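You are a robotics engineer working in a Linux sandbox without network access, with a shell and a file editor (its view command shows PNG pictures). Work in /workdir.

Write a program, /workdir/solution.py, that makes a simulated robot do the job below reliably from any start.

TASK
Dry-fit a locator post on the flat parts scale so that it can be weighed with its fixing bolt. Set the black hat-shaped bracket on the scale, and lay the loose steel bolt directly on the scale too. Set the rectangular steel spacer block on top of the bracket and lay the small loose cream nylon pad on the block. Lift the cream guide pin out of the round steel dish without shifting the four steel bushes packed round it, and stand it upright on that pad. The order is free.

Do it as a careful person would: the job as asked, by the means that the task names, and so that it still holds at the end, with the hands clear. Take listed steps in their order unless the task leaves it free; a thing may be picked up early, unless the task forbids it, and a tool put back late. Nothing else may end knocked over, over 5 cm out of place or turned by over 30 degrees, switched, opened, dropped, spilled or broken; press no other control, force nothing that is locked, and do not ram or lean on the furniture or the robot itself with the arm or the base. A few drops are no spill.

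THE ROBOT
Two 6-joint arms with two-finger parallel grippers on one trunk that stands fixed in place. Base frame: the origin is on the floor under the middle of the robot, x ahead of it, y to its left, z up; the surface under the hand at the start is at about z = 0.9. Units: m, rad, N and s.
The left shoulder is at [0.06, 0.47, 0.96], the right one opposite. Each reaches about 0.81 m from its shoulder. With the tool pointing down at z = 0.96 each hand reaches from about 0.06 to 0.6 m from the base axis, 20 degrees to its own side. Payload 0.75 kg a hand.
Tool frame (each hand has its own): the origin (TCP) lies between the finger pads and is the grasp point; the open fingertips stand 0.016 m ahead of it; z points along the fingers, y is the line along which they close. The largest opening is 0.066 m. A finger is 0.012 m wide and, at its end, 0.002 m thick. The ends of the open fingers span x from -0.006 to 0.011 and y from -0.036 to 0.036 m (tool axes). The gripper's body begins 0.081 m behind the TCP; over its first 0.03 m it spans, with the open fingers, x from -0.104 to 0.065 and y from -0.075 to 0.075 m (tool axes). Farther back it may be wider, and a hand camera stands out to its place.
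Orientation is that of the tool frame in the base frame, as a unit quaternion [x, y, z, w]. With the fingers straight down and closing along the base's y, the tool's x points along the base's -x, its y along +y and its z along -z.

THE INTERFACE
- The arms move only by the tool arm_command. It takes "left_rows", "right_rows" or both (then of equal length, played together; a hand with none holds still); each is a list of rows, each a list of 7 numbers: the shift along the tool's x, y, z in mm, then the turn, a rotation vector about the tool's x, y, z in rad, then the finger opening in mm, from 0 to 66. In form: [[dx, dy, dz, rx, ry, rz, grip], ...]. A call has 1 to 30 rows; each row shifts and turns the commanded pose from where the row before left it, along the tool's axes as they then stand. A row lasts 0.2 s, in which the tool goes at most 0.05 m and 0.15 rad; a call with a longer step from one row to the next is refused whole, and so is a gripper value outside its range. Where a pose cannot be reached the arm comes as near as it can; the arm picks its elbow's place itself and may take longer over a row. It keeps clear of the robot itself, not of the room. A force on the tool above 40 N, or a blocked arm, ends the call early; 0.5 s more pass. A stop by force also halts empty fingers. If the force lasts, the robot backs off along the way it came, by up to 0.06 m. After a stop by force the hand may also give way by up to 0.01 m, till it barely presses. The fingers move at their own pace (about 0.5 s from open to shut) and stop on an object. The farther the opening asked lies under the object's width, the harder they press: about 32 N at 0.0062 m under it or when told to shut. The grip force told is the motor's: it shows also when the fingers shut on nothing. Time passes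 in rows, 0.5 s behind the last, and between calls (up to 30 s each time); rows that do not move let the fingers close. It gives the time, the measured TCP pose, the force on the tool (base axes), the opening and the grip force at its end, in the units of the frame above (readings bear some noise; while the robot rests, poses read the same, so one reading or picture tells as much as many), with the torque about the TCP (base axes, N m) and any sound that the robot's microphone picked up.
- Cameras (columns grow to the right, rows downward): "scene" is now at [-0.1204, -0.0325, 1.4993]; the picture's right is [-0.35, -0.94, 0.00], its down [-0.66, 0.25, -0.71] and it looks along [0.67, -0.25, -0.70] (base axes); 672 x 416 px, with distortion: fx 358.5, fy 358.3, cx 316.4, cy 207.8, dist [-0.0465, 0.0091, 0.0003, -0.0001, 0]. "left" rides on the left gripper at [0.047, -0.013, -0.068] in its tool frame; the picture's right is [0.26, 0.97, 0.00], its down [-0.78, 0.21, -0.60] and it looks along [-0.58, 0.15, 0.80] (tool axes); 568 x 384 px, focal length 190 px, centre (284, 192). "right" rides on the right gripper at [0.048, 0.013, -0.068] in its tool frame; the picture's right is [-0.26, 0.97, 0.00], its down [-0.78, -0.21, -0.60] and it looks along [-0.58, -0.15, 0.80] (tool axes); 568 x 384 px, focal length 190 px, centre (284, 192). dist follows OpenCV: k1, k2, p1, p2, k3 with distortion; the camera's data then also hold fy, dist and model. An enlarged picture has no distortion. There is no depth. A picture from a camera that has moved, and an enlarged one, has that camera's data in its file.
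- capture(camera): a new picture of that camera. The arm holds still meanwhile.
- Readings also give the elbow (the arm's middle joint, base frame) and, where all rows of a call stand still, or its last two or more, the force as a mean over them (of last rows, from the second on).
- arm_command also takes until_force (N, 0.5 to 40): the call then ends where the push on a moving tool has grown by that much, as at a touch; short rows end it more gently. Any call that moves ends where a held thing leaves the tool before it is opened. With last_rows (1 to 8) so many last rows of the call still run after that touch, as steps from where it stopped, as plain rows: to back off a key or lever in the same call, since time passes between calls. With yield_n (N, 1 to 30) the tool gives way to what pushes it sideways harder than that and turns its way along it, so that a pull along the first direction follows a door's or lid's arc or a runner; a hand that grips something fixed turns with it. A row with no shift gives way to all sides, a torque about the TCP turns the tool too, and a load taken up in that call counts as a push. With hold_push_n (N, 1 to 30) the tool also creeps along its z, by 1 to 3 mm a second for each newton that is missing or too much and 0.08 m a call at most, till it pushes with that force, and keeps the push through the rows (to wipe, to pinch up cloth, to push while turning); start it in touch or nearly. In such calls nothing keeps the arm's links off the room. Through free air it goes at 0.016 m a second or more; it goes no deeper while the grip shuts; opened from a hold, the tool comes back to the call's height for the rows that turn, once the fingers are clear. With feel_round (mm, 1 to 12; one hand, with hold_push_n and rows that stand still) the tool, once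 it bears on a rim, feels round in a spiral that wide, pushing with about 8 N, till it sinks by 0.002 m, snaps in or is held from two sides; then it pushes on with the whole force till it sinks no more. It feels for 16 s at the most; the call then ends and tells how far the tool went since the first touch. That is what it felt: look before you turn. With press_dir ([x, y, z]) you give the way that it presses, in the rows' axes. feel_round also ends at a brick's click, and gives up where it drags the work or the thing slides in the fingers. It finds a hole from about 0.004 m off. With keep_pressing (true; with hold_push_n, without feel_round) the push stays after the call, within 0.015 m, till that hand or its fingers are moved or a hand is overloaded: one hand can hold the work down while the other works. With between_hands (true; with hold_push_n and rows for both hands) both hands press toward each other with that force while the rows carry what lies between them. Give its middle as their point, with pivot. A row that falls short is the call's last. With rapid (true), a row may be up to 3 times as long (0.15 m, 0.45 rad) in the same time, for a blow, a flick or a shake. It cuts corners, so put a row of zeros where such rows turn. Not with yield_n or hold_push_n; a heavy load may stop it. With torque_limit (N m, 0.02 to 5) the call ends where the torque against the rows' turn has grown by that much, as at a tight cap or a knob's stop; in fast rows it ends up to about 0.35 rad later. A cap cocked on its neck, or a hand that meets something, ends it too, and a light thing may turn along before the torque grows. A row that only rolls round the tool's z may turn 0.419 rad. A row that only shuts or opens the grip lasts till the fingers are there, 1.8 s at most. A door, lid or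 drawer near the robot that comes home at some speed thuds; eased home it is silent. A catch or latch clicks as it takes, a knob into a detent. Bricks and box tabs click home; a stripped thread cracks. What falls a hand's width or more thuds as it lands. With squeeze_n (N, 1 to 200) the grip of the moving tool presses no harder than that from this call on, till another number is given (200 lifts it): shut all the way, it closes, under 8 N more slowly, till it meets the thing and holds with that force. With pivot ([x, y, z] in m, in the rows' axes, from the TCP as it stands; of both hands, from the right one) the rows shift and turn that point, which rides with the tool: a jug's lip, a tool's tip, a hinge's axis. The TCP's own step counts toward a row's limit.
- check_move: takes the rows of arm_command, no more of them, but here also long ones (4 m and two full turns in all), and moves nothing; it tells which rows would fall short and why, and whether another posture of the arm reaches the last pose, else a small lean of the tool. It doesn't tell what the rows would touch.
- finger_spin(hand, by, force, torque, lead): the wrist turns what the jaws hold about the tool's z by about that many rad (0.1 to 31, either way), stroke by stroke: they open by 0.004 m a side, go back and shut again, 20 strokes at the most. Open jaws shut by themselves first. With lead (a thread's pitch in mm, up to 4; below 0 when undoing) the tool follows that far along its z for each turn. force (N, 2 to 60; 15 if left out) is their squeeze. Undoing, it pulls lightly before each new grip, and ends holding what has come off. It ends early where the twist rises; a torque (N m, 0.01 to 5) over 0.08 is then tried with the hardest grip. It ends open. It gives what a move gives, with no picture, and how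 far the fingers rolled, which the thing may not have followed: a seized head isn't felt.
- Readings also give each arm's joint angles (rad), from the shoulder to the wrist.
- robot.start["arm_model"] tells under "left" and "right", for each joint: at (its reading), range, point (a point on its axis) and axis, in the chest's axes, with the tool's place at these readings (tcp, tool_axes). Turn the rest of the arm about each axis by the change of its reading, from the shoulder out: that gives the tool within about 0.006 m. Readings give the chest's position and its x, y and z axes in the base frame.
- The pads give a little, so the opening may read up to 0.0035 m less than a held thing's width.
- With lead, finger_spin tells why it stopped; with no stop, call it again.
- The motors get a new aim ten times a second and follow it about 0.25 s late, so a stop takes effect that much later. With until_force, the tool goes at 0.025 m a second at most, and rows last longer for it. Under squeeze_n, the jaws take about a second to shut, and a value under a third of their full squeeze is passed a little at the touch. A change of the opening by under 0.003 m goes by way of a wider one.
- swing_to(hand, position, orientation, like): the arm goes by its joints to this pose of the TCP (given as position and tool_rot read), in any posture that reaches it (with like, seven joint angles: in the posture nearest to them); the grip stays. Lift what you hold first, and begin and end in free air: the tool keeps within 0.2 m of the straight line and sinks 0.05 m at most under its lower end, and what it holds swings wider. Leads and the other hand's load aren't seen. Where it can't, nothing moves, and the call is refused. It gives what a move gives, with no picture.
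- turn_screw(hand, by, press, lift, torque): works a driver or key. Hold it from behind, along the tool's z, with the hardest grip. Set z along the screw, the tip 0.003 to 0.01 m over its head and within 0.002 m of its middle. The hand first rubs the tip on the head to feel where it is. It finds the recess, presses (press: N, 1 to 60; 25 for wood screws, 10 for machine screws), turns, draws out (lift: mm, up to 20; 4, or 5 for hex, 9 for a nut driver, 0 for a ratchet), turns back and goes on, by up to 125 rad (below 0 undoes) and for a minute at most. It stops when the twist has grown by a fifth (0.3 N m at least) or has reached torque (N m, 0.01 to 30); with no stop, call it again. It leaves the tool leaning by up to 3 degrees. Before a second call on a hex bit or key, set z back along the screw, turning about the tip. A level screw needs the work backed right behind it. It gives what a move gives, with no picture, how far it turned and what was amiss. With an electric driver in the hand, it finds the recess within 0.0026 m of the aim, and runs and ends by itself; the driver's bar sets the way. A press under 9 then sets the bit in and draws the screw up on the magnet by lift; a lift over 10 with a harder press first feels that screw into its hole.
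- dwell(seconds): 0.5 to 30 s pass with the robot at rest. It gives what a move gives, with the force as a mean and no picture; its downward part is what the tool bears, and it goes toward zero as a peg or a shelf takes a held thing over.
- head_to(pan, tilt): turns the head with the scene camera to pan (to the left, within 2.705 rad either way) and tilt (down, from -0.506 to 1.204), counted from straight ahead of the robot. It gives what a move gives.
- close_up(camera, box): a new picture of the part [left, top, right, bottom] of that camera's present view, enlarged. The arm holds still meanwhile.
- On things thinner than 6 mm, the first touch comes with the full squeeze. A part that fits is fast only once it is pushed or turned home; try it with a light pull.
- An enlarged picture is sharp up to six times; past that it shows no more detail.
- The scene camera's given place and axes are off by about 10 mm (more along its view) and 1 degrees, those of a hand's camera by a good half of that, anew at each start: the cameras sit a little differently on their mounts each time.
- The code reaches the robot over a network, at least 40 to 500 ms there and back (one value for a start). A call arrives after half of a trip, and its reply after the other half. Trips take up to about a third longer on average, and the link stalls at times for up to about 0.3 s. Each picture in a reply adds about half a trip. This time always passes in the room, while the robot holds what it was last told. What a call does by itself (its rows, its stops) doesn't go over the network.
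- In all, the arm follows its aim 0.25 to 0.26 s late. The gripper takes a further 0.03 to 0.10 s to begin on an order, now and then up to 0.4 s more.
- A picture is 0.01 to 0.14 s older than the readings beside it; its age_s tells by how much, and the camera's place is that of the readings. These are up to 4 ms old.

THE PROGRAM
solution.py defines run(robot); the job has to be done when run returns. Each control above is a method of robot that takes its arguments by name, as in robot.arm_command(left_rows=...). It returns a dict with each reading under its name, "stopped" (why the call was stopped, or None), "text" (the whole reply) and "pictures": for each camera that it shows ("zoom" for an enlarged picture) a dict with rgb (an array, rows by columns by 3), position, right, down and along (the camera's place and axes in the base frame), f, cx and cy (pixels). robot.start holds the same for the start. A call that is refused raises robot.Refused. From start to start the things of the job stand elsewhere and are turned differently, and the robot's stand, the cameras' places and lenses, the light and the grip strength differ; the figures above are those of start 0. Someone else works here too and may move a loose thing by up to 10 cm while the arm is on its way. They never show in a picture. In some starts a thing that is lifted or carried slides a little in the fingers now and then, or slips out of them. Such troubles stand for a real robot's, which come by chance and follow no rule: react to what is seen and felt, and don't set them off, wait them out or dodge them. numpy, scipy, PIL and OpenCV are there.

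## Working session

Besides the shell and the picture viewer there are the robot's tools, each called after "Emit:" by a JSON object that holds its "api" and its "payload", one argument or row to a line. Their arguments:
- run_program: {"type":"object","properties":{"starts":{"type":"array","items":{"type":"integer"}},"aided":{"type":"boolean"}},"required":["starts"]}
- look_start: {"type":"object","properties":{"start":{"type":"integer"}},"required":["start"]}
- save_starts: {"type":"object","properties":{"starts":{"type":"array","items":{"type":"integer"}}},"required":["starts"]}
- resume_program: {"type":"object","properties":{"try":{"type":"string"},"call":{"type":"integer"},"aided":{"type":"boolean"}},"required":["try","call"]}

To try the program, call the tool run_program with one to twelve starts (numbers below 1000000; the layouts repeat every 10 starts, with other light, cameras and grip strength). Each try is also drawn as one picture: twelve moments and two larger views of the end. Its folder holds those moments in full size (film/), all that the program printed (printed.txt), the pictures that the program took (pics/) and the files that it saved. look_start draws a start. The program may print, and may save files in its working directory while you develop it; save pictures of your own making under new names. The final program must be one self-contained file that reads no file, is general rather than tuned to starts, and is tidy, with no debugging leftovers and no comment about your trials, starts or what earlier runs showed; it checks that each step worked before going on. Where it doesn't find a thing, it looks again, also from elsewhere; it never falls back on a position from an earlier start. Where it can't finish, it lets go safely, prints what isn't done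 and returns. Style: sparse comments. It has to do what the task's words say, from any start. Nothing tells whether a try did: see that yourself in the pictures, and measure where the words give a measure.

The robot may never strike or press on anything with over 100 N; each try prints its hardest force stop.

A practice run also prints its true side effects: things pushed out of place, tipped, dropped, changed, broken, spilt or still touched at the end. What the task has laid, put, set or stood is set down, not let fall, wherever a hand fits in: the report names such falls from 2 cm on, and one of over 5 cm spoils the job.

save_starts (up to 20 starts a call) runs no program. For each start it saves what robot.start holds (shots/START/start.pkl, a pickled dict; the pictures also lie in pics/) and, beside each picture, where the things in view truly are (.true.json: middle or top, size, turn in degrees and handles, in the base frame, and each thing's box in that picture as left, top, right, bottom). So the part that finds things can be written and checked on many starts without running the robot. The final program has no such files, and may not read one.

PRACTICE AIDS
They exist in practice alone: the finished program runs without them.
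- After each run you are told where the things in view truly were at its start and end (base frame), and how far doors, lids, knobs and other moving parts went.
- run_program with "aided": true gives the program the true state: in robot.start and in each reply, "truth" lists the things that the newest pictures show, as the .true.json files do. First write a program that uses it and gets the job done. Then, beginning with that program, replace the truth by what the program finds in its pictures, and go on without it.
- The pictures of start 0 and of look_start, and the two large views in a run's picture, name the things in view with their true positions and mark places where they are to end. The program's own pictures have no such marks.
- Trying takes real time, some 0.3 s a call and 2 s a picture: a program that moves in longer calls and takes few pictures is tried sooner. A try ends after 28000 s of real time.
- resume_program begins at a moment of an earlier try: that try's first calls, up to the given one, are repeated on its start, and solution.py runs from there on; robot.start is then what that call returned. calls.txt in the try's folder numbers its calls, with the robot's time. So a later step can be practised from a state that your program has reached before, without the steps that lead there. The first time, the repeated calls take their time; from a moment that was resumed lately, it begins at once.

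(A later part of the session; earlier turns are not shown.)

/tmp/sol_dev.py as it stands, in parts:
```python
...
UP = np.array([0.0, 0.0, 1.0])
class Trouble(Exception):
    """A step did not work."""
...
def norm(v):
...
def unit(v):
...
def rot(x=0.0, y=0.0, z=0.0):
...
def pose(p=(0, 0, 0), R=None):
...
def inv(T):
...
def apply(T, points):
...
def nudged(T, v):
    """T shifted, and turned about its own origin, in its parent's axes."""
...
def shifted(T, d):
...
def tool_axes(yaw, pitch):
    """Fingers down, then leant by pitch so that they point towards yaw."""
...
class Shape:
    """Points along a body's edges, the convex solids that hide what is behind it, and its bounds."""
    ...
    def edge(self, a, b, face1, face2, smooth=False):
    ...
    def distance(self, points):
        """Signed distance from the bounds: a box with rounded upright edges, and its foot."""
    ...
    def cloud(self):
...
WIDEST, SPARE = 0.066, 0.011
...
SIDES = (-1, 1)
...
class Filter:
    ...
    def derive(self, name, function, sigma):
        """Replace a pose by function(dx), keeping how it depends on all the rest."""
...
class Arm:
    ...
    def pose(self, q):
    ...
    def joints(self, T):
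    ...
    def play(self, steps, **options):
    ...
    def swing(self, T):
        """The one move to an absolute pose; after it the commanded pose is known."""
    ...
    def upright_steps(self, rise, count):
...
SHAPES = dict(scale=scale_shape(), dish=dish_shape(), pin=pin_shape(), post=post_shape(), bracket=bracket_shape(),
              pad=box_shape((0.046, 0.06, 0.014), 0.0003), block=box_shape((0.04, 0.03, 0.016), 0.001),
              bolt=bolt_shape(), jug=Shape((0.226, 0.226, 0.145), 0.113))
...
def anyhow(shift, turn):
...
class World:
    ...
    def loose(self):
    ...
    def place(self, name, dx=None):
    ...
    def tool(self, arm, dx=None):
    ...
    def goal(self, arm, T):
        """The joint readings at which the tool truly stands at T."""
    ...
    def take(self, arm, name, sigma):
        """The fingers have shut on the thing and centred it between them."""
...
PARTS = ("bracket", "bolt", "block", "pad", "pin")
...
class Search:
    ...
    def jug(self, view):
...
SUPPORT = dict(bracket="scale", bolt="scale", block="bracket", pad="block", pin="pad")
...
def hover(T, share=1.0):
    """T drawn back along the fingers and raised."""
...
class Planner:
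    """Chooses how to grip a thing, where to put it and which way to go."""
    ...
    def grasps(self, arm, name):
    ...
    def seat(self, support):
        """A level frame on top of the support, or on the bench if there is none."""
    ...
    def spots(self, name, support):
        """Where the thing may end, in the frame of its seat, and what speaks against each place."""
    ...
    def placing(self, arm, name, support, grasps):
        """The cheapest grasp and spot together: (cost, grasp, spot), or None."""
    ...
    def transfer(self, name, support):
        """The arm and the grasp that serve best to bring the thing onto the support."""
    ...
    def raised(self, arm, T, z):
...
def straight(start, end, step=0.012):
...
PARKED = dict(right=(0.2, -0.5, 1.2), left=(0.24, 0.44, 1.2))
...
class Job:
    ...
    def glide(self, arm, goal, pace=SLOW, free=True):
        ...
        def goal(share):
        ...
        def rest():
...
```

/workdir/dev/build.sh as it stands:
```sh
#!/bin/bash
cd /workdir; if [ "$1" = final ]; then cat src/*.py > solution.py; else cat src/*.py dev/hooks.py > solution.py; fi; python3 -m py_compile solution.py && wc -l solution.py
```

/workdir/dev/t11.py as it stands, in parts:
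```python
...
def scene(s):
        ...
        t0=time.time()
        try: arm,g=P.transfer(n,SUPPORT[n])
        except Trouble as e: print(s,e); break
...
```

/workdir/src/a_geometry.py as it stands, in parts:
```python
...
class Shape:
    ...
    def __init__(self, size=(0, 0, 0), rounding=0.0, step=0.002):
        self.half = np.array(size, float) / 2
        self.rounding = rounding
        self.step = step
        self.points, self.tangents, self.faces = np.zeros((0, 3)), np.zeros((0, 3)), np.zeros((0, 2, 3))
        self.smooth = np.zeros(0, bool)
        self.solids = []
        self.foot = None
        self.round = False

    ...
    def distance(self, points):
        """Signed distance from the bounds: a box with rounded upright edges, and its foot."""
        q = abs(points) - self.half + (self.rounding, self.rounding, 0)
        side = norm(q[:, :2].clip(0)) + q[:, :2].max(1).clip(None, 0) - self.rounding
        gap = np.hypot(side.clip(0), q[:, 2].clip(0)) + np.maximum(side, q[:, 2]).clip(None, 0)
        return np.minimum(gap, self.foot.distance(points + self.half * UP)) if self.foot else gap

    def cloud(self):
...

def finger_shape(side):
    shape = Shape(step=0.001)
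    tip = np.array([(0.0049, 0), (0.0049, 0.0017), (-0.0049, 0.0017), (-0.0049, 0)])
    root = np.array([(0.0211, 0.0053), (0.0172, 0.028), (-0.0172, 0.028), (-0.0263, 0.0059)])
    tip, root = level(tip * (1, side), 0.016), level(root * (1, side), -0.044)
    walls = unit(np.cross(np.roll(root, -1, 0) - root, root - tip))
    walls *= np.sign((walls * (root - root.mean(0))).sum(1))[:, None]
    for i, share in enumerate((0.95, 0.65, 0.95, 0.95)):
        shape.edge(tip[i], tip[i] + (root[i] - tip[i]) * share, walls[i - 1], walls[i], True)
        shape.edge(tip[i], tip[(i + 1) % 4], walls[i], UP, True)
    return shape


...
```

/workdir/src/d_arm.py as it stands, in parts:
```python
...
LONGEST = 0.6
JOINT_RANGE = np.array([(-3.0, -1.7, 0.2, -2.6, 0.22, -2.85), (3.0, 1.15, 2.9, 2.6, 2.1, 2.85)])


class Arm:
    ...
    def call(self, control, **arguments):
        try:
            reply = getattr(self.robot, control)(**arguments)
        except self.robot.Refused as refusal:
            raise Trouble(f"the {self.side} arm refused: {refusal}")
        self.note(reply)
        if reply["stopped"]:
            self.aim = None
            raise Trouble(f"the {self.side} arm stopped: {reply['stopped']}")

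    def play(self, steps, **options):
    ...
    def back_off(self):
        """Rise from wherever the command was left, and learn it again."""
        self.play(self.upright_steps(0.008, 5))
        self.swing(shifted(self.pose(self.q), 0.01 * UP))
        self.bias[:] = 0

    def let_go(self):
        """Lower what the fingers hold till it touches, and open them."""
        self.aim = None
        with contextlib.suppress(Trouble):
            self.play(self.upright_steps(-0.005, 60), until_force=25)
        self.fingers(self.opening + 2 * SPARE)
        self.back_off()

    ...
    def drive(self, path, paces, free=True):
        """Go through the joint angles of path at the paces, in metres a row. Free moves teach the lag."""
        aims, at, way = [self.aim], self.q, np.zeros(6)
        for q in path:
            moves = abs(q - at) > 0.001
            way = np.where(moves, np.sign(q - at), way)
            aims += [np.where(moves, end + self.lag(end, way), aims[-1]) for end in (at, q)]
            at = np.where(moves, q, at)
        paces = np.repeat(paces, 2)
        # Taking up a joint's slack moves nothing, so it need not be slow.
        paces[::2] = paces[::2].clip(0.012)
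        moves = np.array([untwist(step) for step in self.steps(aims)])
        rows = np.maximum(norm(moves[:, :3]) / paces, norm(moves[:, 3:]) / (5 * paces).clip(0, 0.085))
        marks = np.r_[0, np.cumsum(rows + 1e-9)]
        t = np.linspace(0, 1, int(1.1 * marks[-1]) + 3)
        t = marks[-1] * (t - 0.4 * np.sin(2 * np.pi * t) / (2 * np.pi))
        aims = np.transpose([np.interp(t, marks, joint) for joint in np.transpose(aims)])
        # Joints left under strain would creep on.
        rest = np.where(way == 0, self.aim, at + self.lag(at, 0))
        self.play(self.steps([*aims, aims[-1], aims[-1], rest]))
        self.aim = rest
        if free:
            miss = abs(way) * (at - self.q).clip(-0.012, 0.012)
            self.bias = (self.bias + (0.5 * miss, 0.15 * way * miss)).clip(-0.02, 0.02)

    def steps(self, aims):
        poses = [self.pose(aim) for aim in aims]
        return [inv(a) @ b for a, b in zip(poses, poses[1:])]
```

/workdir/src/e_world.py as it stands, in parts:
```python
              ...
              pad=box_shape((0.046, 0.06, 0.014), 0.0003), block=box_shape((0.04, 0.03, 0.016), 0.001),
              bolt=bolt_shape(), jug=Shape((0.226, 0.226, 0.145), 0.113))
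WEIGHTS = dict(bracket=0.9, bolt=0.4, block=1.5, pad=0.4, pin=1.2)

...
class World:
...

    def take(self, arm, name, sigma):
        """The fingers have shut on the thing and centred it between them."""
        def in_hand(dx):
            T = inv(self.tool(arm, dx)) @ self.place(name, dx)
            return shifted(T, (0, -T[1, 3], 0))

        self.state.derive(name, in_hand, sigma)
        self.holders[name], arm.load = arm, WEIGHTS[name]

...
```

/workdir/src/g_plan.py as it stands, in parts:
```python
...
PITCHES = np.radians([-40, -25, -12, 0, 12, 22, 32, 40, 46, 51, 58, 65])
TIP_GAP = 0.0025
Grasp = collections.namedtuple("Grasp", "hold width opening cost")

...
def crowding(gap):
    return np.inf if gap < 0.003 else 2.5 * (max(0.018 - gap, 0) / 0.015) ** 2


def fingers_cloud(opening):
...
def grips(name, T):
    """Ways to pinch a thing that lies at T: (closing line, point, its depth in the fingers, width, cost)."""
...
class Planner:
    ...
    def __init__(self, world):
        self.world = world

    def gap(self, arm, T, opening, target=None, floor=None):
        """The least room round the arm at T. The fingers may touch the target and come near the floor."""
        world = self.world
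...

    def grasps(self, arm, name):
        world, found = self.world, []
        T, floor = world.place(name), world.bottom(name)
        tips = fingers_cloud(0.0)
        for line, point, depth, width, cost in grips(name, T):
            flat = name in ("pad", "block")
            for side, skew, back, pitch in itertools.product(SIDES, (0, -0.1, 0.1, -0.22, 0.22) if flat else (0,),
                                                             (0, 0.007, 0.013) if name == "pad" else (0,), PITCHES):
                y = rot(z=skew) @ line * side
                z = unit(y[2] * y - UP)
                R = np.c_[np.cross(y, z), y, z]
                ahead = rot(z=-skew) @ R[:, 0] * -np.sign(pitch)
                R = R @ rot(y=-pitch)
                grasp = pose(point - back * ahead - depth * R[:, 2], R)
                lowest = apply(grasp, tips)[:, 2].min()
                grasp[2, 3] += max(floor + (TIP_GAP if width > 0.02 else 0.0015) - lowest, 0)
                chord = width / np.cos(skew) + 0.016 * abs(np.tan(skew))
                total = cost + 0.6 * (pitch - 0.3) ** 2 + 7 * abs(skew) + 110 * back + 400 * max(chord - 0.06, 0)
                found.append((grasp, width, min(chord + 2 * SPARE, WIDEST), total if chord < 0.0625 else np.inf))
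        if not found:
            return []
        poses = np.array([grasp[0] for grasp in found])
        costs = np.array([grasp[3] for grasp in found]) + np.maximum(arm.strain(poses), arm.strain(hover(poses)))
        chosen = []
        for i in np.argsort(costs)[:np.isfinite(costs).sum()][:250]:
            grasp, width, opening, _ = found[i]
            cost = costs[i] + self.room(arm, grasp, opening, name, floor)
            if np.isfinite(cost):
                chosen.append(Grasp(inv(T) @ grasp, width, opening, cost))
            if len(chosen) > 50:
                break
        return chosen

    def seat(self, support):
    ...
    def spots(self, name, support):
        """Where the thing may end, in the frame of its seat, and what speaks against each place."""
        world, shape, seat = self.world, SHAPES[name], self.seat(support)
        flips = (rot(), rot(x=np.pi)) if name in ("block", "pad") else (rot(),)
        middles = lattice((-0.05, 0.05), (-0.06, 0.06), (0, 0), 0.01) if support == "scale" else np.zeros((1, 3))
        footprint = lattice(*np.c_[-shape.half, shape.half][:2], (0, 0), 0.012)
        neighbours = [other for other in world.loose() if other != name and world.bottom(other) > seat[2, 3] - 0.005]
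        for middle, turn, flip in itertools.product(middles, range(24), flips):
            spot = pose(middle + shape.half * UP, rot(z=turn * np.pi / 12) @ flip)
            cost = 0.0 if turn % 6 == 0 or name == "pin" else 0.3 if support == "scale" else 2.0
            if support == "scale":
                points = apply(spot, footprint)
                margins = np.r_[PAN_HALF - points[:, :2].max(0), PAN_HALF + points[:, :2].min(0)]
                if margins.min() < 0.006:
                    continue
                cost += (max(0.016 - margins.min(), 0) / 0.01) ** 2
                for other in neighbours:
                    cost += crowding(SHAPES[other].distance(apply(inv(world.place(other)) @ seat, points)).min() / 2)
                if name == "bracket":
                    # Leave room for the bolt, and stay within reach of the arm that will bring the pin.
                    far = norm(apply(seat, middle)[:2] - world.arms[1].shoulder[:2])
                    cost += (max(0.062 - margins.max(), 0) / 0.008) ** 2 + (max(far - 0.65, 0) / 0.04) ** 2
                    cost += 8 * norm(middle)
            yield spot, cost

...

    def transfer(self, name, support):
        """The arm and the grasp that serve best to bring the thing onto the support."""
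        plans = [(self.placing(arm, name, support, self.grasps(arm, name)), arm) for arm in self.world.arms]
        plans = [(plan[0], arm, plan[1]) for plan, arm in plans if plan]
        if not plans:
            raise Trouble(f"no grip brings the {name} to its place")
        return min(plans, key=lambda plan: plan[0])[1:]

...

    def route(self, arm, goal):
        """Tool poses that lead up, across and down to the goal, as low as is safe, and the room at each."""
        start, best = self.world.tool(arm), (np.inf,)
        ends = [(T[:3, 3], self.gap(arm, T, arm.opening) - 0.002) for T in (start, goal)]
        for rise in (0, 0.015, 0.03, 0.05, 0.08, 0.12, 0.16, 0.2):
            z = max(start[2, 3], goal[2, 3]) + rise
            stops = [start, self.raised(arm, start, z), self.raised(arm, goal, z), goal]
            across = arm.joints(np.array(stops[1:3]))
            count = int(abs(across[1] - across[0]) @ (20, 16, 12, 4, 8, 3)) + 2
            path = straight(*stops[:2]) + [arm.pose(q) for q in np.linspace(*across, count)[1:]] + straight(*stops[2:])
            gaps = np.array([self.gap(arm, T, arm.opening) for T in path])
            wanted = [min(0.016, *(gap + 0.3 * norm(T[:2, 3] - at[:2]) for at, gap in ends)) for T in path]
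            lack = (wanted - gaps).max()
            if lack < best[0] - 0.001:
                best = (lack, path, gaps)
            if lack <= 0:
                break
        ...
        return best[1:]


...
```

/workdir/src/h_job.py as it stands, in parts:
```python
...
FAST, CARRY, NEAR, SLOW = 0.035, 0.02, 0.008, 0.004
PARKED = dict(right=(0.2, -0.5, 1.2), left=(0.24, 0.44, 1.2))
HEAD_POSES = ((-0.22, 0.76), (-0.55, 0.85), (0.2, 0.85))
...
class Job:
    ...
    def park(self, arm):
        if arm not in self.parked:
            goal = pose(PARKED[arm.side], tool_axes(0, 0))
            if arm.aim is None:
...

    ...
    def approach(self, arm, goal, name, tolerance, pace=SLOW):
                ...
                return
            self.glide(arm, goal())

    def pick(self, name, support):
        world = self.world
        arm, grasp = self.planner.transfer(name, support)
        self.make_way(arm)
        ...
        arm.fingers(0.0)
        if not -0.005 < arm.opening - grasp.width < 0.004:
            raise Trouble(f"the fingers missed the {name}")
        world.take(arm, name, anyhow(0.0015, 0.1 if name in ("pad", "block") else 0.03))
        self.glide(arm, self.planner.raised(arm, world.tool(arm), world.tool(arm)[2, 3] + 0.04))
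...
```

View /workdir/view/jugs.png

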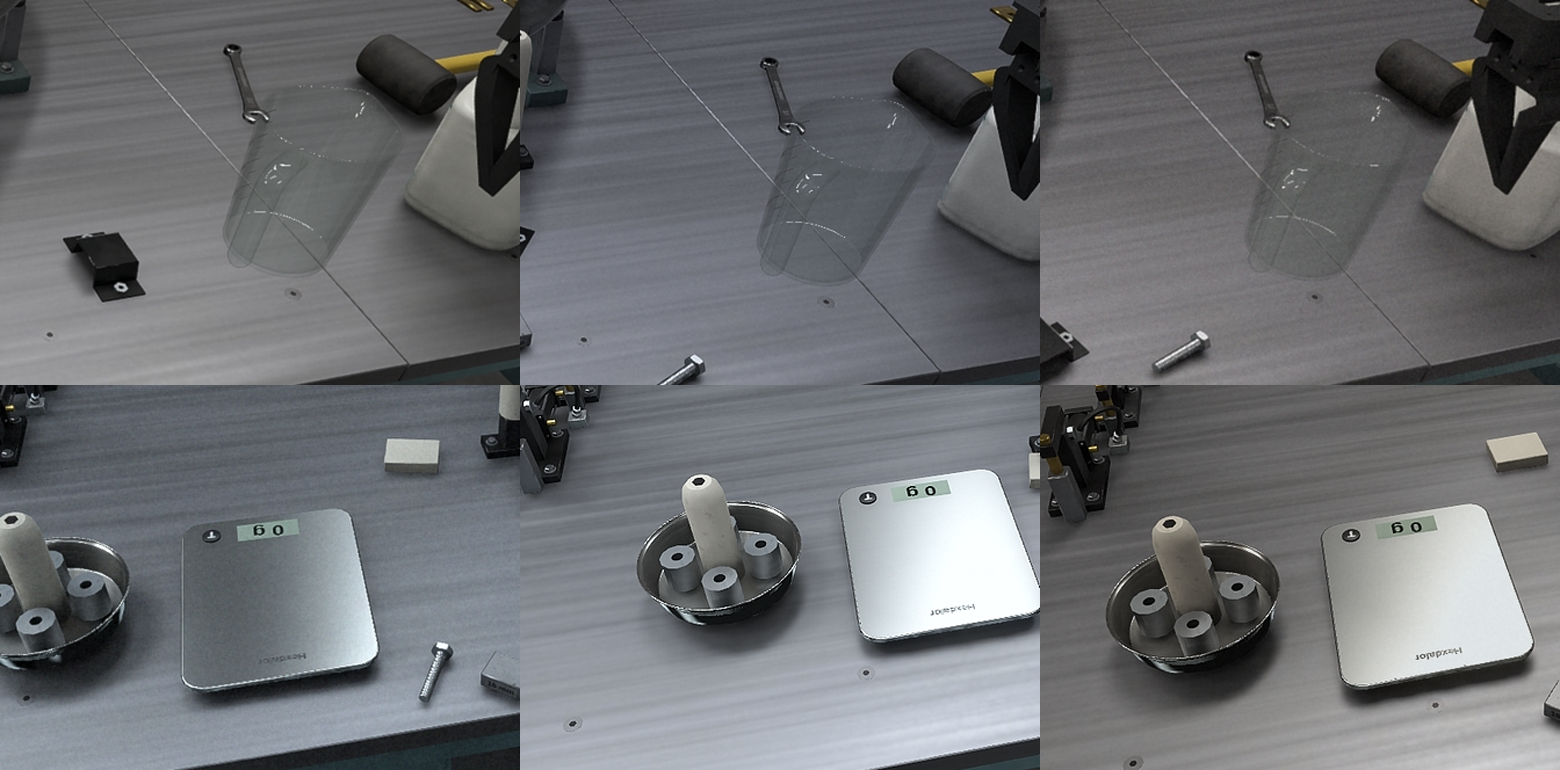

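```bash
cd /workdir; cat > dev/ed.py <<'EOF'
def sub(path, a, b):
    import glob
    if len(path)==1: path=glob.glob(f'/workdir/src/{path}_*.py')[0]
    s=open(path).read(); assert s.count(a)==1,(path,a,s.count(a)); open(path,'w').write(s.replace(a,b))
EOF
python3 - <<'EOF'
import sys; sys.path.insert(0,'dev'); from ed import sub
sub('a','''        self.foot = None
        self.round''','''        self.foot = self.halo = None
        self.round''')
sub('a','''        return np.minimum(gap, self.foot.distance(points + self.half * UP)) if self.foot else gap
''','''        if self.foot:
            gap = np.minimum(gap, self.foot.distance(points + self.half * UP))
        if self.halo:
            wide = self.halo.distance(points)
            gap = np.minimum(gap, np.maximum(wide, 0.003 + 0.06 * wide))
        return gap
''')
sub('a','''"""Signed distance from the bounds: a box with rounded upright edges, and its foot."""''','''"""Signed distance from the bounds: a box with rounded upright edges, a foot, and a halo to be avoided."""''')
sub('a','''def finger_shape(side):''','''def jug_shape():
    """The clear jug; its handle may point any way."""
    shape = Shape((0.13, 0.13, 0.145), 0.065)
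    shape.halo = Shape((0.226, 0.226, 0.145), 0.113)
    return shape


def finger_shape(side):''')
sub('e','jug=Shape((0.226, 0.226, 0.145), 0.113))','jug=jug_shape())')
sub('g','''    return np.inf if gap < 0.003 else 2.5 * (max(0.018 - gap, 0) / 0.015) ** 2
''','''    return np.inf if gap < 0.0005 else 2.5 * (max(0.018 - gap, 0) / 0.015) ** 2 + 8000 * max(0.003 - gap, 0)
''')
sub('d','''JOINT_RANGE = np.array([(-3.0, -1.7, 0.2, -2.6, 0.22, -2.85), (3.0, 1.15, 2.9, 2.6, 2.1, 2.85)])
''','''JOINT_STOPS = np.array([(-3.04, -1.8, 0.22, -3.04, 0.05, -3.04), (3.04, 1.21, 3.09, 3.04, 2.185, 3.04)])
JOINT_RANGE = JOINT_STOPS + np.outer((1, -1), (0.05, 0.1, 0.12, 0.4, 0.11, 0.22))
''')
sub('d','''        if reply["stopped"]:
            self.aim = None
            raise Trouble(f"the {self.side} arm stopped: {reply['stopped']}")
''','''        if reply["stopped"] or "out of reach" in reply["text"]:
            self.aim = None
            raise Trouble(f"the {self.side} arm stopped: {reply['stopped'] or 'out of reach'}")
''')
sub('d','''        self.play(self.upright_steps(0.008, 5))
''','''        with contextlib.suppress(Trouble):
            self.play(self.upright_steps(0.008, 5))
''')
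sub('d','''        self.swing(shifted(self.pose(self.q), 0.01 * UP))
''','''        self.swing(self.pose(self.q.clip(*JOINT_RANGE)))
''')
sub('d','''        self.aim = rest
''','''        self.aim = rest.clip(*JOINT_STOPS)
        if norm(self.pose(self.q)[:3, 3] - self.pose(at)[:3, 3]) > 0.03:
            self.aim = None
            raise Trouble(f"the {self.side} arm did not get where it was sent")
''')
sub('d','''        poses = [self.pose(aim) for aim in aims]
        return''','''        poses = [self.pose(aim.clip(*JOINT_STOPS)) for aim in aims]
        return''')
sub('g','''    def route(self, arm, goal):''','''    def climb(self, arm, T, z):
        """Joint angles that lead straight up from T, as nearly as their ranges allow."""
        path = np.array([T] + straight(T, self.raised(arm, T, z)))
        return np.unwrap(arm.joints(path), axis=0).clip(*JOINT_RANGE)

    def route(self, arm, goal):''')
sub('g','''            stops = [start, self.raised(arm, start, z), self.raised(arm, goal, z), goal]
            across = arm.joints(np.array(stops[1:3]))
            count = int(abs(across[1] - across[0]) @ (20, 16, 12, 4, 8, 3)) + 2
            path = straight(*stops[:2]) + [arm.pose(q) for q in np.linspace(*across, count)[1:]] + straight(*stops[2:])
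''','''            up, down = self.climb(arm, start, z), self.climb(arm, goal, z)[::-1]
            count = int(abs(down[0] - up[-1]) @ (20, 16, 12, 4, 8, 3)) + 2
            path = [arm.pose(q) for q in (*up[1:-1], *np.linspace(up[-1], down[0], count), *down[1:])]
''')
sub('g','''        self.world = world

    def gap(''','''        self.world = world
        self.random = np.random.default_rng(0)

    def gap(''')
sub('g','''    def grasps(self, arm, name):
''','''    def grasps(self, arm, name, doubt):
        """The best ways for the arm to grip the thing; doubt stirs the costs, so that a retry goes another way."""
''')
sub('g','''        chosen = []
''','''        costs += doubt * self.random.random(len(costs))
        chosen = []
''')
sub('g','def transfer(self, name, support):','def transfer(self, name, support, doubt):')
sub('g','self.grasps(arm, name))','self.grasps(arm, name, doubt))')
sub('h','self.planner.transfer(name, support)','self.planner.transfer(name, support, 2 * max(self.tries[name] - 2, 0))')
sub('h','pose(PARKED[arm.side], tool_axes(0, 0))','pose(PARKED[arm.side], tool_axes(0, 0.2))')
sub('h','right=(0.2, -0.5, 1.2), left=(0.24, 0.44, 1.2)','right=(0.21, -0.5, 1.2), left=(0.25, 0.44, 1.2)')
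sub('h','''                return
            self.glide(arm, goal())
''','''                return
            self.glide(arm, goal())
        if norm(goal()[:3, 3] - world.tool(arm)[:3, 3]) > 0.005:
            raise Trouble(f"the {arm.side} hand does not settle at its goal")
''')
sub('/workdir/dev/t11.py','P.transfer(n,SUPPORT[n])','P.transfer(n,SUPPORT[n],0)')
EOF
cat > dev/t16.py <<'EOF'
"""planner coverage when one thing is moved by up to 10 cm: t16.py layouts names N"""
import sys,time; sys.path.insert(0,'dev')
from t11 import *
rng=np.random.default_rng(1)
for s in eval(sys.argv[1]):
  for n in sys.argv[2].split(','):
    out=[]
    for k in range(int(sys.argv[3])):
        w=scene(s); P=Planner(w)
        for m in PARTS[:PARTS.index(n)]:
            sp=min(P.spots(m,SUPPORT[m]),key=lambda x:x[1])[0]; w.state.values[m]=P.seat(SUPPORT[m])@sp
        T0=w.place(n)
        while True:
            a=rng.uniform(0,7); T=nudged(T0,np.r_[rng.uniform(.06,.1)*np.array([np.cos(a),np.sin(a),0]),0,0,rng.normal()*.3])
            pts=apply(T,SHAPES[n].cloud())
            g=min((SHAPES[o].distance(apply(inv(w.place(o)),pts)).min() if o!='jug' else norm(pts[:,:2]-w.place(o)[:2,3]).min()-.06) for o in w.loose() if o!=n)
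            if g>.012 and T[0,3]>.29: break
        w.state.values[n]=T
        try:
            arm,gr=P.transfer(n,SUPPORT[n],0); c=P.placing(arm,n,SUPPORT[n],[gr])[0]
            arm.q=arm.joints(pose(PARKED[arm.side],tool_axes(0,.2))); path,gaps=P.route(arm,hover(T@gr.hold))
            out.append(f'{c:.0f}' if c<8 else f'{c:.0f}@{(1000*T[:2,3]).round()}')
        except Trouble as e: out.append(f'X{str(e)[:7]}@{(1000*T[:2,3]).round()}g{1000*g:.0f}')
    print(s,n,' '.join(out),flush=True)
EOF
(timeout 550 python3 dev/t16.py "range(10)" bracket,bolt 7 > /tmp/a.txt &  timeout 550 python3 dev/t16.py "range(10)" block,pad 8 > /tmp/b.txt; wait); cat /tmp/a.txt /tmp/b.txt
```

```text
0 bracket 0 0 0 0 0 0 0
0 bolt 1 1 1 2 2 1 2
1 bracket 0 0 0 0 0 0 0
1 bolt 1 1 1 1 4 1 1
2 bracket 0 6 0 0 4 1 0
2 bolt 1 1 1 1 1 3 1
3 bracket 11@[ 590. -434.] 5 5 5 15@[ 489. -434.] 2 6
3 bolt 0 0 0 1 0 1 1
4 bracket 0 0 0 0 0 1 0
4 bolt 1 1 1 1 1 1 1
5 bracket 1 1 1 5 1 3 1
5 bolt 1 3 1 0 0 1 0
6 bracket 1 3 1 2 1 1 2
6 bolt 0 0 0 0 0 0 0
7 bracket 0 0 0 0 0 0 0
7 bolt 2 1 1 2 1 3 2
8 bracket 0 2 0 0 0 1 0
8 bolt 1 1 1 1 1 1 1
9 bracket 0 0 4 0 0 2 0
9 bolt 1 1 1 1 5 1 1
0 block 0 5 0 0 0 0 0 2
0 pad 5 0 2 0 1 2 0 2
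1 block 0 1 1 0 1 0 0 0
1 pad Xno grip@[ 786. -202.]g50 0 5 3 1 Xno grip@[ 709. -102.]g77 2 0
2 block 0 0 0 0 0 1 0 0
2 pad 0 3 0 0 0 0 0 0
3 block 0 0 0 2 0 0 0 0
3 pad 0 0 2 0 0 3 0 0
4 block 0 0 0 0 0 0 0 0
4 pad 2 0 0 2 0 0 2 0
5 block 0 0 0 0 1 0 0 0
5 pad 0 0 0 1 1 1 0 1
6 block 0 0 0 0 0 0 0 0
6 pad Xno grip@[ 763. -286.]g70 Xno grip@[ 795. -277.]g103 7 6 Xno grip@[ 718. -302.]g13 Xno grip@[ 772. -310.]g63 4 Xno grip@[ 804. -229.]g121
7 block 0 0 0 0 0 0 0 0
7 pad Xno grip@[ 692. -223.]g41 2 0 Xno grip@[ 689. -219.]g45 1 0 3 Xno grip@[ 690. -222.]g42
8 block 0 0 0 0 0 1 1 0
8 pad 5 4 0 2 4 3 3 0
9 block 0 0 0 0 0 0 0 0
```

```bash
cd /workdir; cat > dev/t17.py <<'EOF'
"""pad coverage over yaw at given places"""
import sys,time; sys.path.insert(0,'dev')
from t11 import *
for s,x,y in eval(sys.argv[1]):
    out=[]; t0=time.time()
    for yaw in range(0,180,15):
        w=scene(s); P=Planner(w); n='pad'
        for m in PARTS[:PARTS.index(n)]:
            if m=='bolt': continue
            sp=min(P.spots(m,SUPPORT[m]),key=lambda x:x[1])[0]; w.state.values[m]=P.seat(SUPPORT[m])@sp
        w.state.values[n]=pose((x,y,.907),rot(z=np.radians(yaw)))
        arm=w.arms[0]; G=P.grasps(arm,n,0); r=P.placing(arm,n,'block',G)
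        out.append(f'{r[0]:.0f}' if r else f'X{len(G)}')
    print(s,x,y,f'r{np.hypot(x-.06,y+.47):.3f}',' '.join(out),f'{time.time()-t0:.0f}s',flush=True)
EOF
python3 dev/t17.py "[(7,.692,-.223),(1,.709,-.102),(6,.718,-.25),(6,.74,-.27),(7,.66,-.2)]"
```

```text
7 0.692 -0.223 r0.679 2 5 X0 X0 2 0 0 2 X0 X0 4 2 12s
1 0.709 -0.102 r0.746 13 4 4 4 8 X0 4 2 2 2 4 X0 8s
6 0.718 -0.25 r0.694 X0 X0 X0 X0 3 2 5 X0 X0 X0 5 4 17s
6 0.74 -0.27 r0.709 X0 X0 X0 X0 24 11 X0 X0 X0 X0 27 X0 17s
7 0.66 -0.2 r0.658 2 2 2 4 1 0 0 0 0 2 4 2 18s
```

```bash
cd /workdir; python3 - <<'EOF'
import sys; sys.path.insert(0,'dev'); from ed import sub
s=open('src/g_plan.py').read()
a=s.index('        tips = fingers_cloud(0.0)'); b=s.index('        if not found:')
s=s[:a]+'''        tips = fingers_cloud(0.0)
        # At the end of its reach the hand may have to take a slab askew, or near its edge.
        skews = SKEWS if name in SLABS else (0,)
        for (line, point, depth, width, cost), skew in itertools.product(grips(name, T), skews):
            chord = width / np.cos(skew) + 0.016 * abs(np.tan(skew))
            if chord > 0.0625:
                continue
            leeway = SHAPES[name].half[:2].sum() - width / 2 * (1 + abs(np.tan(skew))) - 0.009
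            backs = (0, leeway / 2, leeway) if name == "pad" and abs(T[2, 2]) > 0.9 else (0,)
            for side, back, pitch in itertools.product(SIDES, backs, PITCHES):
                y = rot(z=skew) @ line * side
                z = unit(y[2] * y - UP)
                R = np.c_[np.cross(y, z), y, z]
                ahead = rot(z=-skew) @ R[:, 0] * -np.sign(pitch)
                R = R @ rot(y=-pitch)
                grasp = pose(point - back * ahead - depth * R[:, 2], R)
                lowest = apply(grasp, tips)[:, 2].min()
                grasp[2, 3] += max(floor + (0.0025 if width > 0.02 else 0.0015) - lowest, 0)
                total = cost + 0.6 * (pitch - 0.3) ** 2 + 8 * abs(skew) + 110 * back + 400 * max(chord - 0.06, 0)
                found.append((grasp, width, min(chord + 2 * SPARE, WIDEST), total))
'''+s[b:]
s=s.replace('TIP_GAP = 0.0025\n','SKEWS = (0, -0.1, 0.1, -0.22, 0.22, -0.35, 0.35, -0.47, 0.47)\n').replace('[:250]:','[:600]:')
open('src/g_plan.py','w').write(s)
sub('g','''            if np.isfinite(cost):
                chosen.append(Grasp(inv(T) @ grasp, width, opening, cost))
            if len(chosen) > 50:
                break
        return chosen
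''','''            if np.isfinite(cost):
                chosen.append(Grasp(inv(T) @ grasp, width, opening, cost))
            if sum(other.cost < costs[i] + 2 for other in chosen) >= 50:
                break
        return sorted(chosen, key=lambda grasp: grasp.cost)[:50]
''')
sub('g','if name in ("block", "pad") else (rot(),)','if name in SLABS else (rot(),)')
sub('e','WEIGHTS = dict(','SLABS = ("block", "pad")\nWEIGHTS = dict(')
sub('e','''    def take(self, arm, name, sigma):
        """The fingers have shut on the thing and centred it between them."""
        def in_hand(dx):
            T = inv(self.tool(arm, dx)) @ self.place(name, dx)
            return shifted(T, (0, -T[1, 3], 0))

        self.state.derive(name, in_hand, sigma)
''','''    def take(self, arm, name):
        """The fingers have shut on the thing: they centre it, and may square a slab that lay askew."""
        R = self.tool(arm)[:3, :3].T @ self.place(name)[:3, :3]
        axis = R[:, abs(R[1]).argmax()]
        turn = np.cross(axis, (0, np.sign(axis[1]), 0)) / 2 * (name in SLABS)

        def in_hand(dx):
            T = inv(self.tool(arm, dx)) @ self.place(name, dx)
            return nudged(T, np.r_[0, -T[1, 3], 0, turn])

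        self.state.derive(name, in_hand, anyhow(0.0015 + 0.02 * norm(turn), 0.03 + norm(turn)))
''')
sub('h','''world.take(arm, name, anyhow(0.0015, 0.1 if name in ("pad", "block") else 0.03))''','world.take(arm, name)')
sub('h','if not -0.005 < arm.opening - grasp.width < 0.004:','if not grasp.width - 0.005 < arm.opening < grasp.opening - 0.003:')
EOF
python3 dev/t17.py "[(7,.692,-.223),(1,.709,-.102),(6,.718,-.25),(6,.74,-.27)]"; python3 dev/t11.py "(1,3,6,8)" | grep pad; dev/build.sh
```

```text
7 0.692 -0.223 r0.679 2 5 X0 4 2 0 0 2 4 X0 4 2 24s
1 0.709 -0.102 r0.746 13 4 4 4 8 6 4 2 2 2 4 7 14s
6 0.718 -0.25 r0.694 X0 X0 X0 5 3 2 4 X0 X0 X0 5 4 26s
6 0.74 -0.27 r0.709 X0 X0 X0 8 6 7 X0 X0 X0 X0 X0 X0 24s
1 pad right 4.5 (4.5) w0.06 [ 696. -165.  916.] p51 y-14 gap 11 span 0.600 -> [459. -10. 972.] p51 y-0 0.539 [0. 0.] 1.5s
3 pad right 2.7 (2.7) w0.06 [ 605. -265.  918.] p40 y-13 gap 11 span 0.493 -> [446. -95. 974.] p40 y0 0.484 [0. 0.] 3.5s
6 pad right 4.9 (4.9) w0.06 [ 703. -234.  917.] p46 y-4 gap 8 span 0.565 -> [461. -88. 973.] p46 y84 0.479 [0. 0.] 1.5s
8 pad right 2.0 (2.0) w0.06 [ 626. -250.  919.] p32 y-20 gap 19 span 0.547 -> [445. -65. 975.] p32 y90 0.521 [0. 0.] 3.6s
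1723 solution.py
```

Emit:
{"api": "run_program", "payload": {
  "starts": [2,1,3,6],
  "aided": true
}}

```text
start 2: the program ran to its end; ended at 302 s after 134 calls; force stops 0; side effects: none; picture: runs/011_start2/film.png
truly, at the start (base frame, m): black hat bracket middle [0.453, -0.41, 0.911], turned -179.0 degrees; parts scale pan top [0.384, -0.05, 0.918], turned 90.0 degrees; bolt middle [0.312, -0.256, 0.909], turned -89.0 degrees; low steel spacer block middle [0.396, -0.21, 0.908], turned -120.0 degrees; spare nylon rest pad middle [0.534, -0.285, 0.907], turned 110.0 degrees; nylon guide pin middle [0.412, 0.15, 0.969], turned 90.0 degrees; steel spacer bush middle [0.412, 0.188, 0.929], turned 90.0 degrees; steel spacer bush middle [0.412, 0.112, 0.929], turned 90.0 degrees; steel spacer bush middle [0.374, 0.15, 0.929], turned 90.0 degrees; steel spacer bush middle [0.45, 0.15, 0.929], turned 90.0 degrees; measuring jug middle [0.44, -0.58, 0.972], turned 120.0 degrees; parts scale middle [0.402, -0.05, 0.909], turned 90.0 degrees; steel parts dish middle [0.412, 0.15, 0.921], turned 90.0 degrees; parts scale tare button middle [0.488, 0.005, 0.919], slid to -0.0 (shut 0.0, open 0.002)
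truly, at the end (base frame, m): black hat bracket middle [0.384, -0.04, 0.929], turned 1.0 degrees; parts scale pan top [0.384, -0.05, 0.918], turned 90.0 degrees; bolt middle [0.385, -0.098, 0.927], turned 179.0 degrees; low steel spacer block middle [0.386, -0.037, 0.948], turned -89.0 degrees; spare nylon rest pad middle [0.387, -0.037, 0.963], turned -179.0 degrees; nylon guide pin middle [0.383, -0.035, 1.025], turned 121.0 degrees; steel spacer bush middle [0.412, 0.188, 0.929], turned 90.0 degrees; steel spacer bush middle [0.412, 0.112, 0.929], turned 90.0 degrees; steel spacer bush middle [0.374, 0.15, 0.929], turned 90.0 degrees; steel spacer bush middle [0.45, 0.15, 0.929], turned 90.0 degrees; measuring jug middle [0.44, -0.58, 0.972], turned 120.0 degrees; lid middle [0.46, -0.85, 1.16], turned 110.0 degrees; steel parts dish middle [0.412, 0.15, 0.921], turned 90.0 degrees
truly, parts that move: parts scale tare button slides from 0 (shut) to 2 (open) mm: -0 at the start, -0 to -0 on the way, -0 at the end
calls 135 real 502 {'capture': 51, 'close_up': 29, 'arm_command': 332} []

start 1: the program ran to its end; ended at 490 s after 191 calls; force stops 0; side effects: none; picture: runs/011_start1/film.png
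truly, at the start (base frame, m): black hat bracket middle [0.47, -0.282, 0.911], turned -33.0 degrees; parts scale pan top [0.487, 0.0, 0.918], turned 90.0 degrees; bolt middle [0.383, -0.127, 0.909], turned 150.0 degrees; low steel spacer block middle [0.366, -0.19, 0.908], turned -129.0 degrees; spare nylon rest pad middle [0.704, -0.167, 0.907], turned 166.0 degrees; nylon guide pin middle [0.515, 0.2, 0.969], turned 90.0 degrees; steel spacer bush middle [0.515, 0.238, 0.929], turned 90.0 degrees; steel spacer bush middle [0.515, 0.162, 0.929], turned 90.0 degrees; steel spacer bush middle [0.477, 0.2, 0.929], turned 90.0 degrees; steel spacer bush middle [0.553, 0.2, 0.929], turned 90.0 degrees; parts scale middle [0.505, 0.0, 0.909], turned 90.0 degrees; steel parts dish middle [0.515, 0.2, 0.921], turned 90.0 degrees; parts scale tare button middle [0.591, 0.055, 0.919], slid to -0.0 (shut 0.0, open 0.002); measuring jug middle [0.49, -0.53, 0.972], turned 120.0 degrees
truly, at the end (base frame, m): black hat bracket middle [0.487, -0.009, 0.929], turned 0.0 degrees; parts scale pan top [0.487, 0.0, 0.918], turned 90.0 degrees; bolt middle [0.455, 0.049, 0.927], turned 179.0 degrees; low steel spacer block middle [0.49, -0.005, 0.948], turned -1.0 degrees; spare nylon rest pad middle [0.489, -0.002, 0.963], turned -93.0 degrees; nylon guide pin middle [0.515, 0.2, 0.969], turned 90.0 degrees; steel spacer bush middle [0.515, 0.238, 0.929], turned 90.0 degrees; steel spacer bush middle [0.515, 0.162, 0.929], turned 90.0 degrees; steel spacer bush middle [0.477, 0.2, 0.929], turned 90.0 degrees; steel spacer bush middle [0.553, 0.2, 0.929], turned 90.0 degrees; measuring jug middle [0.49, -0.53, 0.972], turned 120.0 degrees; lid middle [0.51, -0.8, 1.16], turned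 110.0 degrees
truly, parts that move: parts scale tare button slides from 0 (shut) to 2 (open) mm: -0 at the start, -0 to -0 on the way, -0 at the end
the left arm stopped: stopped in row 16 (left hand): the held thing left the tool; the commanded pose is now the measured one
something holds the right hand up
no grip brings the pin to its place
no grip brings the pin to its place
no grip brings the pin to its place
no grip brings the pin to its place
no grip brings the pin to its place
no grip brings the pin to its place
no grip brings the pin to its place
no grip brings the pin to its place
not done: the pin is not on the pad
calls 192 real 777 {'swing_to': 7, 'capture': 56, 'close_up': 138, 'arm_command': 398} ['[54] TROUBLE the left arm stopped: stopped in row 16 (left hand): the held thing left the tool; the commanded pose is now the measured one', '[124] TROUBLE something holds the right hand up', '[157] TROUBLE no grip brings the pin to its place', '[163] TROUBLE no grip brings the pin to its place', '[167] TROUBLE no grip brings the pin to its place', '[171] TROUBLE no grip brings the pin to its place', '[175] TROUBLE no grip brings the pin to its place', '[179] TROUBLE no grip brings the pin to its place', '[183] TROUBLE no grip brings the pin to its place', '[187] TROUBLE no grip brings the pin to its place']

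start 3: the program ran to its end; ended at 352 s after 137 calls; force stops 0; side effects: none; picture: runs/011_start3/film.png
truly, at the start (base frame, m): black hat bracket middle [0.551, -0.357, 0.911], turned -1.0 degrees; parts scale pan top [0.492, -0.115, 0.918], turned 90.0 degrees; bolt middle [0.346, -0.339, 0.909], turned -104.0 degrees; low steel spacer block middle [0.49, -0.253, 0.908], turned 166.0 degrees; spare nylon rest pad middle [0.611, -0.266, 0.907], turned 167.0 degrees; nylon guide pin middle [0.52, 0.085, 0.969], turned 90.0 degrees; steel spacer bush middle [0.52, 0.123, 0.929], turned 90.0 degrees; steel spacer bush middle [0.52, 0.047, 0.929], turned 90.0 degrees; steel spacer bush middle [0.482, 0.085, 0.929], turned 90.0 degrees; measuring jug middle [0.44, -0.53, 0.972], turned 120.0 degrees; parts scale middle [0.51, -0.115, 0.909], turned 90.0 degrees
truly, at the end (base frame, m): black hat bracket middle [0.462, -0.106, 0.929], turned 89.0 degrees; parts scale pan top [0.492, -0.115, 0.918], turned 90.0 degrees; bolt middle [0.534, -0.144, 0.927], turned 90.0 degrees; low steel spacer block middle [0.463, -0.107, 0.948], turned 89.0 degrees; spare nylon rest pad middle [0.462, -0.105, 0.963], turned 178.0 degrees; nylon guide pin middle [0.462, -0.106, 1.025], turned -3.0 degrees; steel spacer bush middle [0.52, 0.123, 0.929], turned 90.0 degrees; steel spacer bush middle [0.52, 0.047, 0.929], turned 90.0 degrees; steel spacer bush middle [0.482, 0.085, 0.929], turned 90.0 degrees; steel spacer bush middle [0.558, 0.085, 0.929], turned 90.0 degrees; measuring jug middle [0.44, -0.53, 0.972], turned 120.0 degrees; lid middle [0.46, -0.8, 1.16], turned 110.0 degrees; deionised water jug middle [0.46, -0.8, 1.034], turned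 110.0 degrees
truly, parts that move: parts scale tare button slides from 0 (shut) to 2 (open) mm: -0 at the start, -0 to -0 on the way, -0 at the end
calls 138 real 561 {'capture': 66, 'close_up': 41, 'arm_command': 361} []

start 6: the program ran to its end; ended at 339 s after 140 calls; force stops 0; side effects: none; picture: runs/011_start6/film.png
truly, at the start (base frame, m): black hat bracket middle [0.485, -0.346, 0.911], turned 31.0 degrees; parts scale pan top [0.492, -0.091, 0.918], turned 90.0 degrees; bolt middle [0.396, -0.374, 0.909], turned -103.0 degrees; low steel spacer block middle [0.346, -0.19, 0.908], turned -131.0 degrees; spare nylon rest pad middle [0.71, -0.234, 0.907], turned -178.0 degrees; nylon guide pin middle [0.52, 0.109, 0.969], turned 90.0 degrees; steel spacer bush middle [0.52, 0.147, 0.929], turned 90.0 degrees; steel spacer bush middle [0.52, 0.071, 0.929], turned 90.0 degrees; steel spacer bush middle [0.482, 0.109, 0.929], turned 90.0 degrees; steel spacer bush middle [0.558, 0.109, 0.929], turned 90.0 degrees; measuring jug middle [0.44, -0.58, 0.972], turned 120.0 degrees; parts scale middle [0.51, -0.091, 0.909], turned 90.0 degrees
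truly, at the end (base frame, m): black hat bracket middle [0.465, -0.079, 0.929], turned 90.0 degrees; parts scale pan top [0.492, -0.091, 0.918], turned 90.0 degrees; bolt middle [0.53, -0.121, 0.927], turned 89.0 degrees; low steel spacer block middle [0.47, -0.078, 0.948], turned -179.0 degrees; spare nylon rest pad middle [0.473, -0.075, 0.963], turned 180.0 degrees; nylon guide pin middle [0.472, -0.078, 1.025], turned 104.0 degrees; steel spacer bush middle [0.52, 0.147, 0.929], turned 90.0 degrees; steel spacer bush middle [0.52, 0.071, 0.929], turned 90.0 degrees; steel spacer bush middle [0.482, 0.109, 0.929], turned 90.0 degrees; steel spacer bush middle [0.558, 0.109, 0.929], turned 90.0 degrees; measuring jug middle [0.44, -0.58, 0.972], turned 120.0 degrees; lid middle [0.46, -0.85, 1.16], turned 110.0 degrees
truly, parts that move: parts scale tare button slides from 0 (shut) to 2 (open) mm: -0 at the start, -0 to -0 on the way, -0 at the end
calls 141 real 549 {'capture': 58, 'close_up': 37, 'arm_command': 359} []
```

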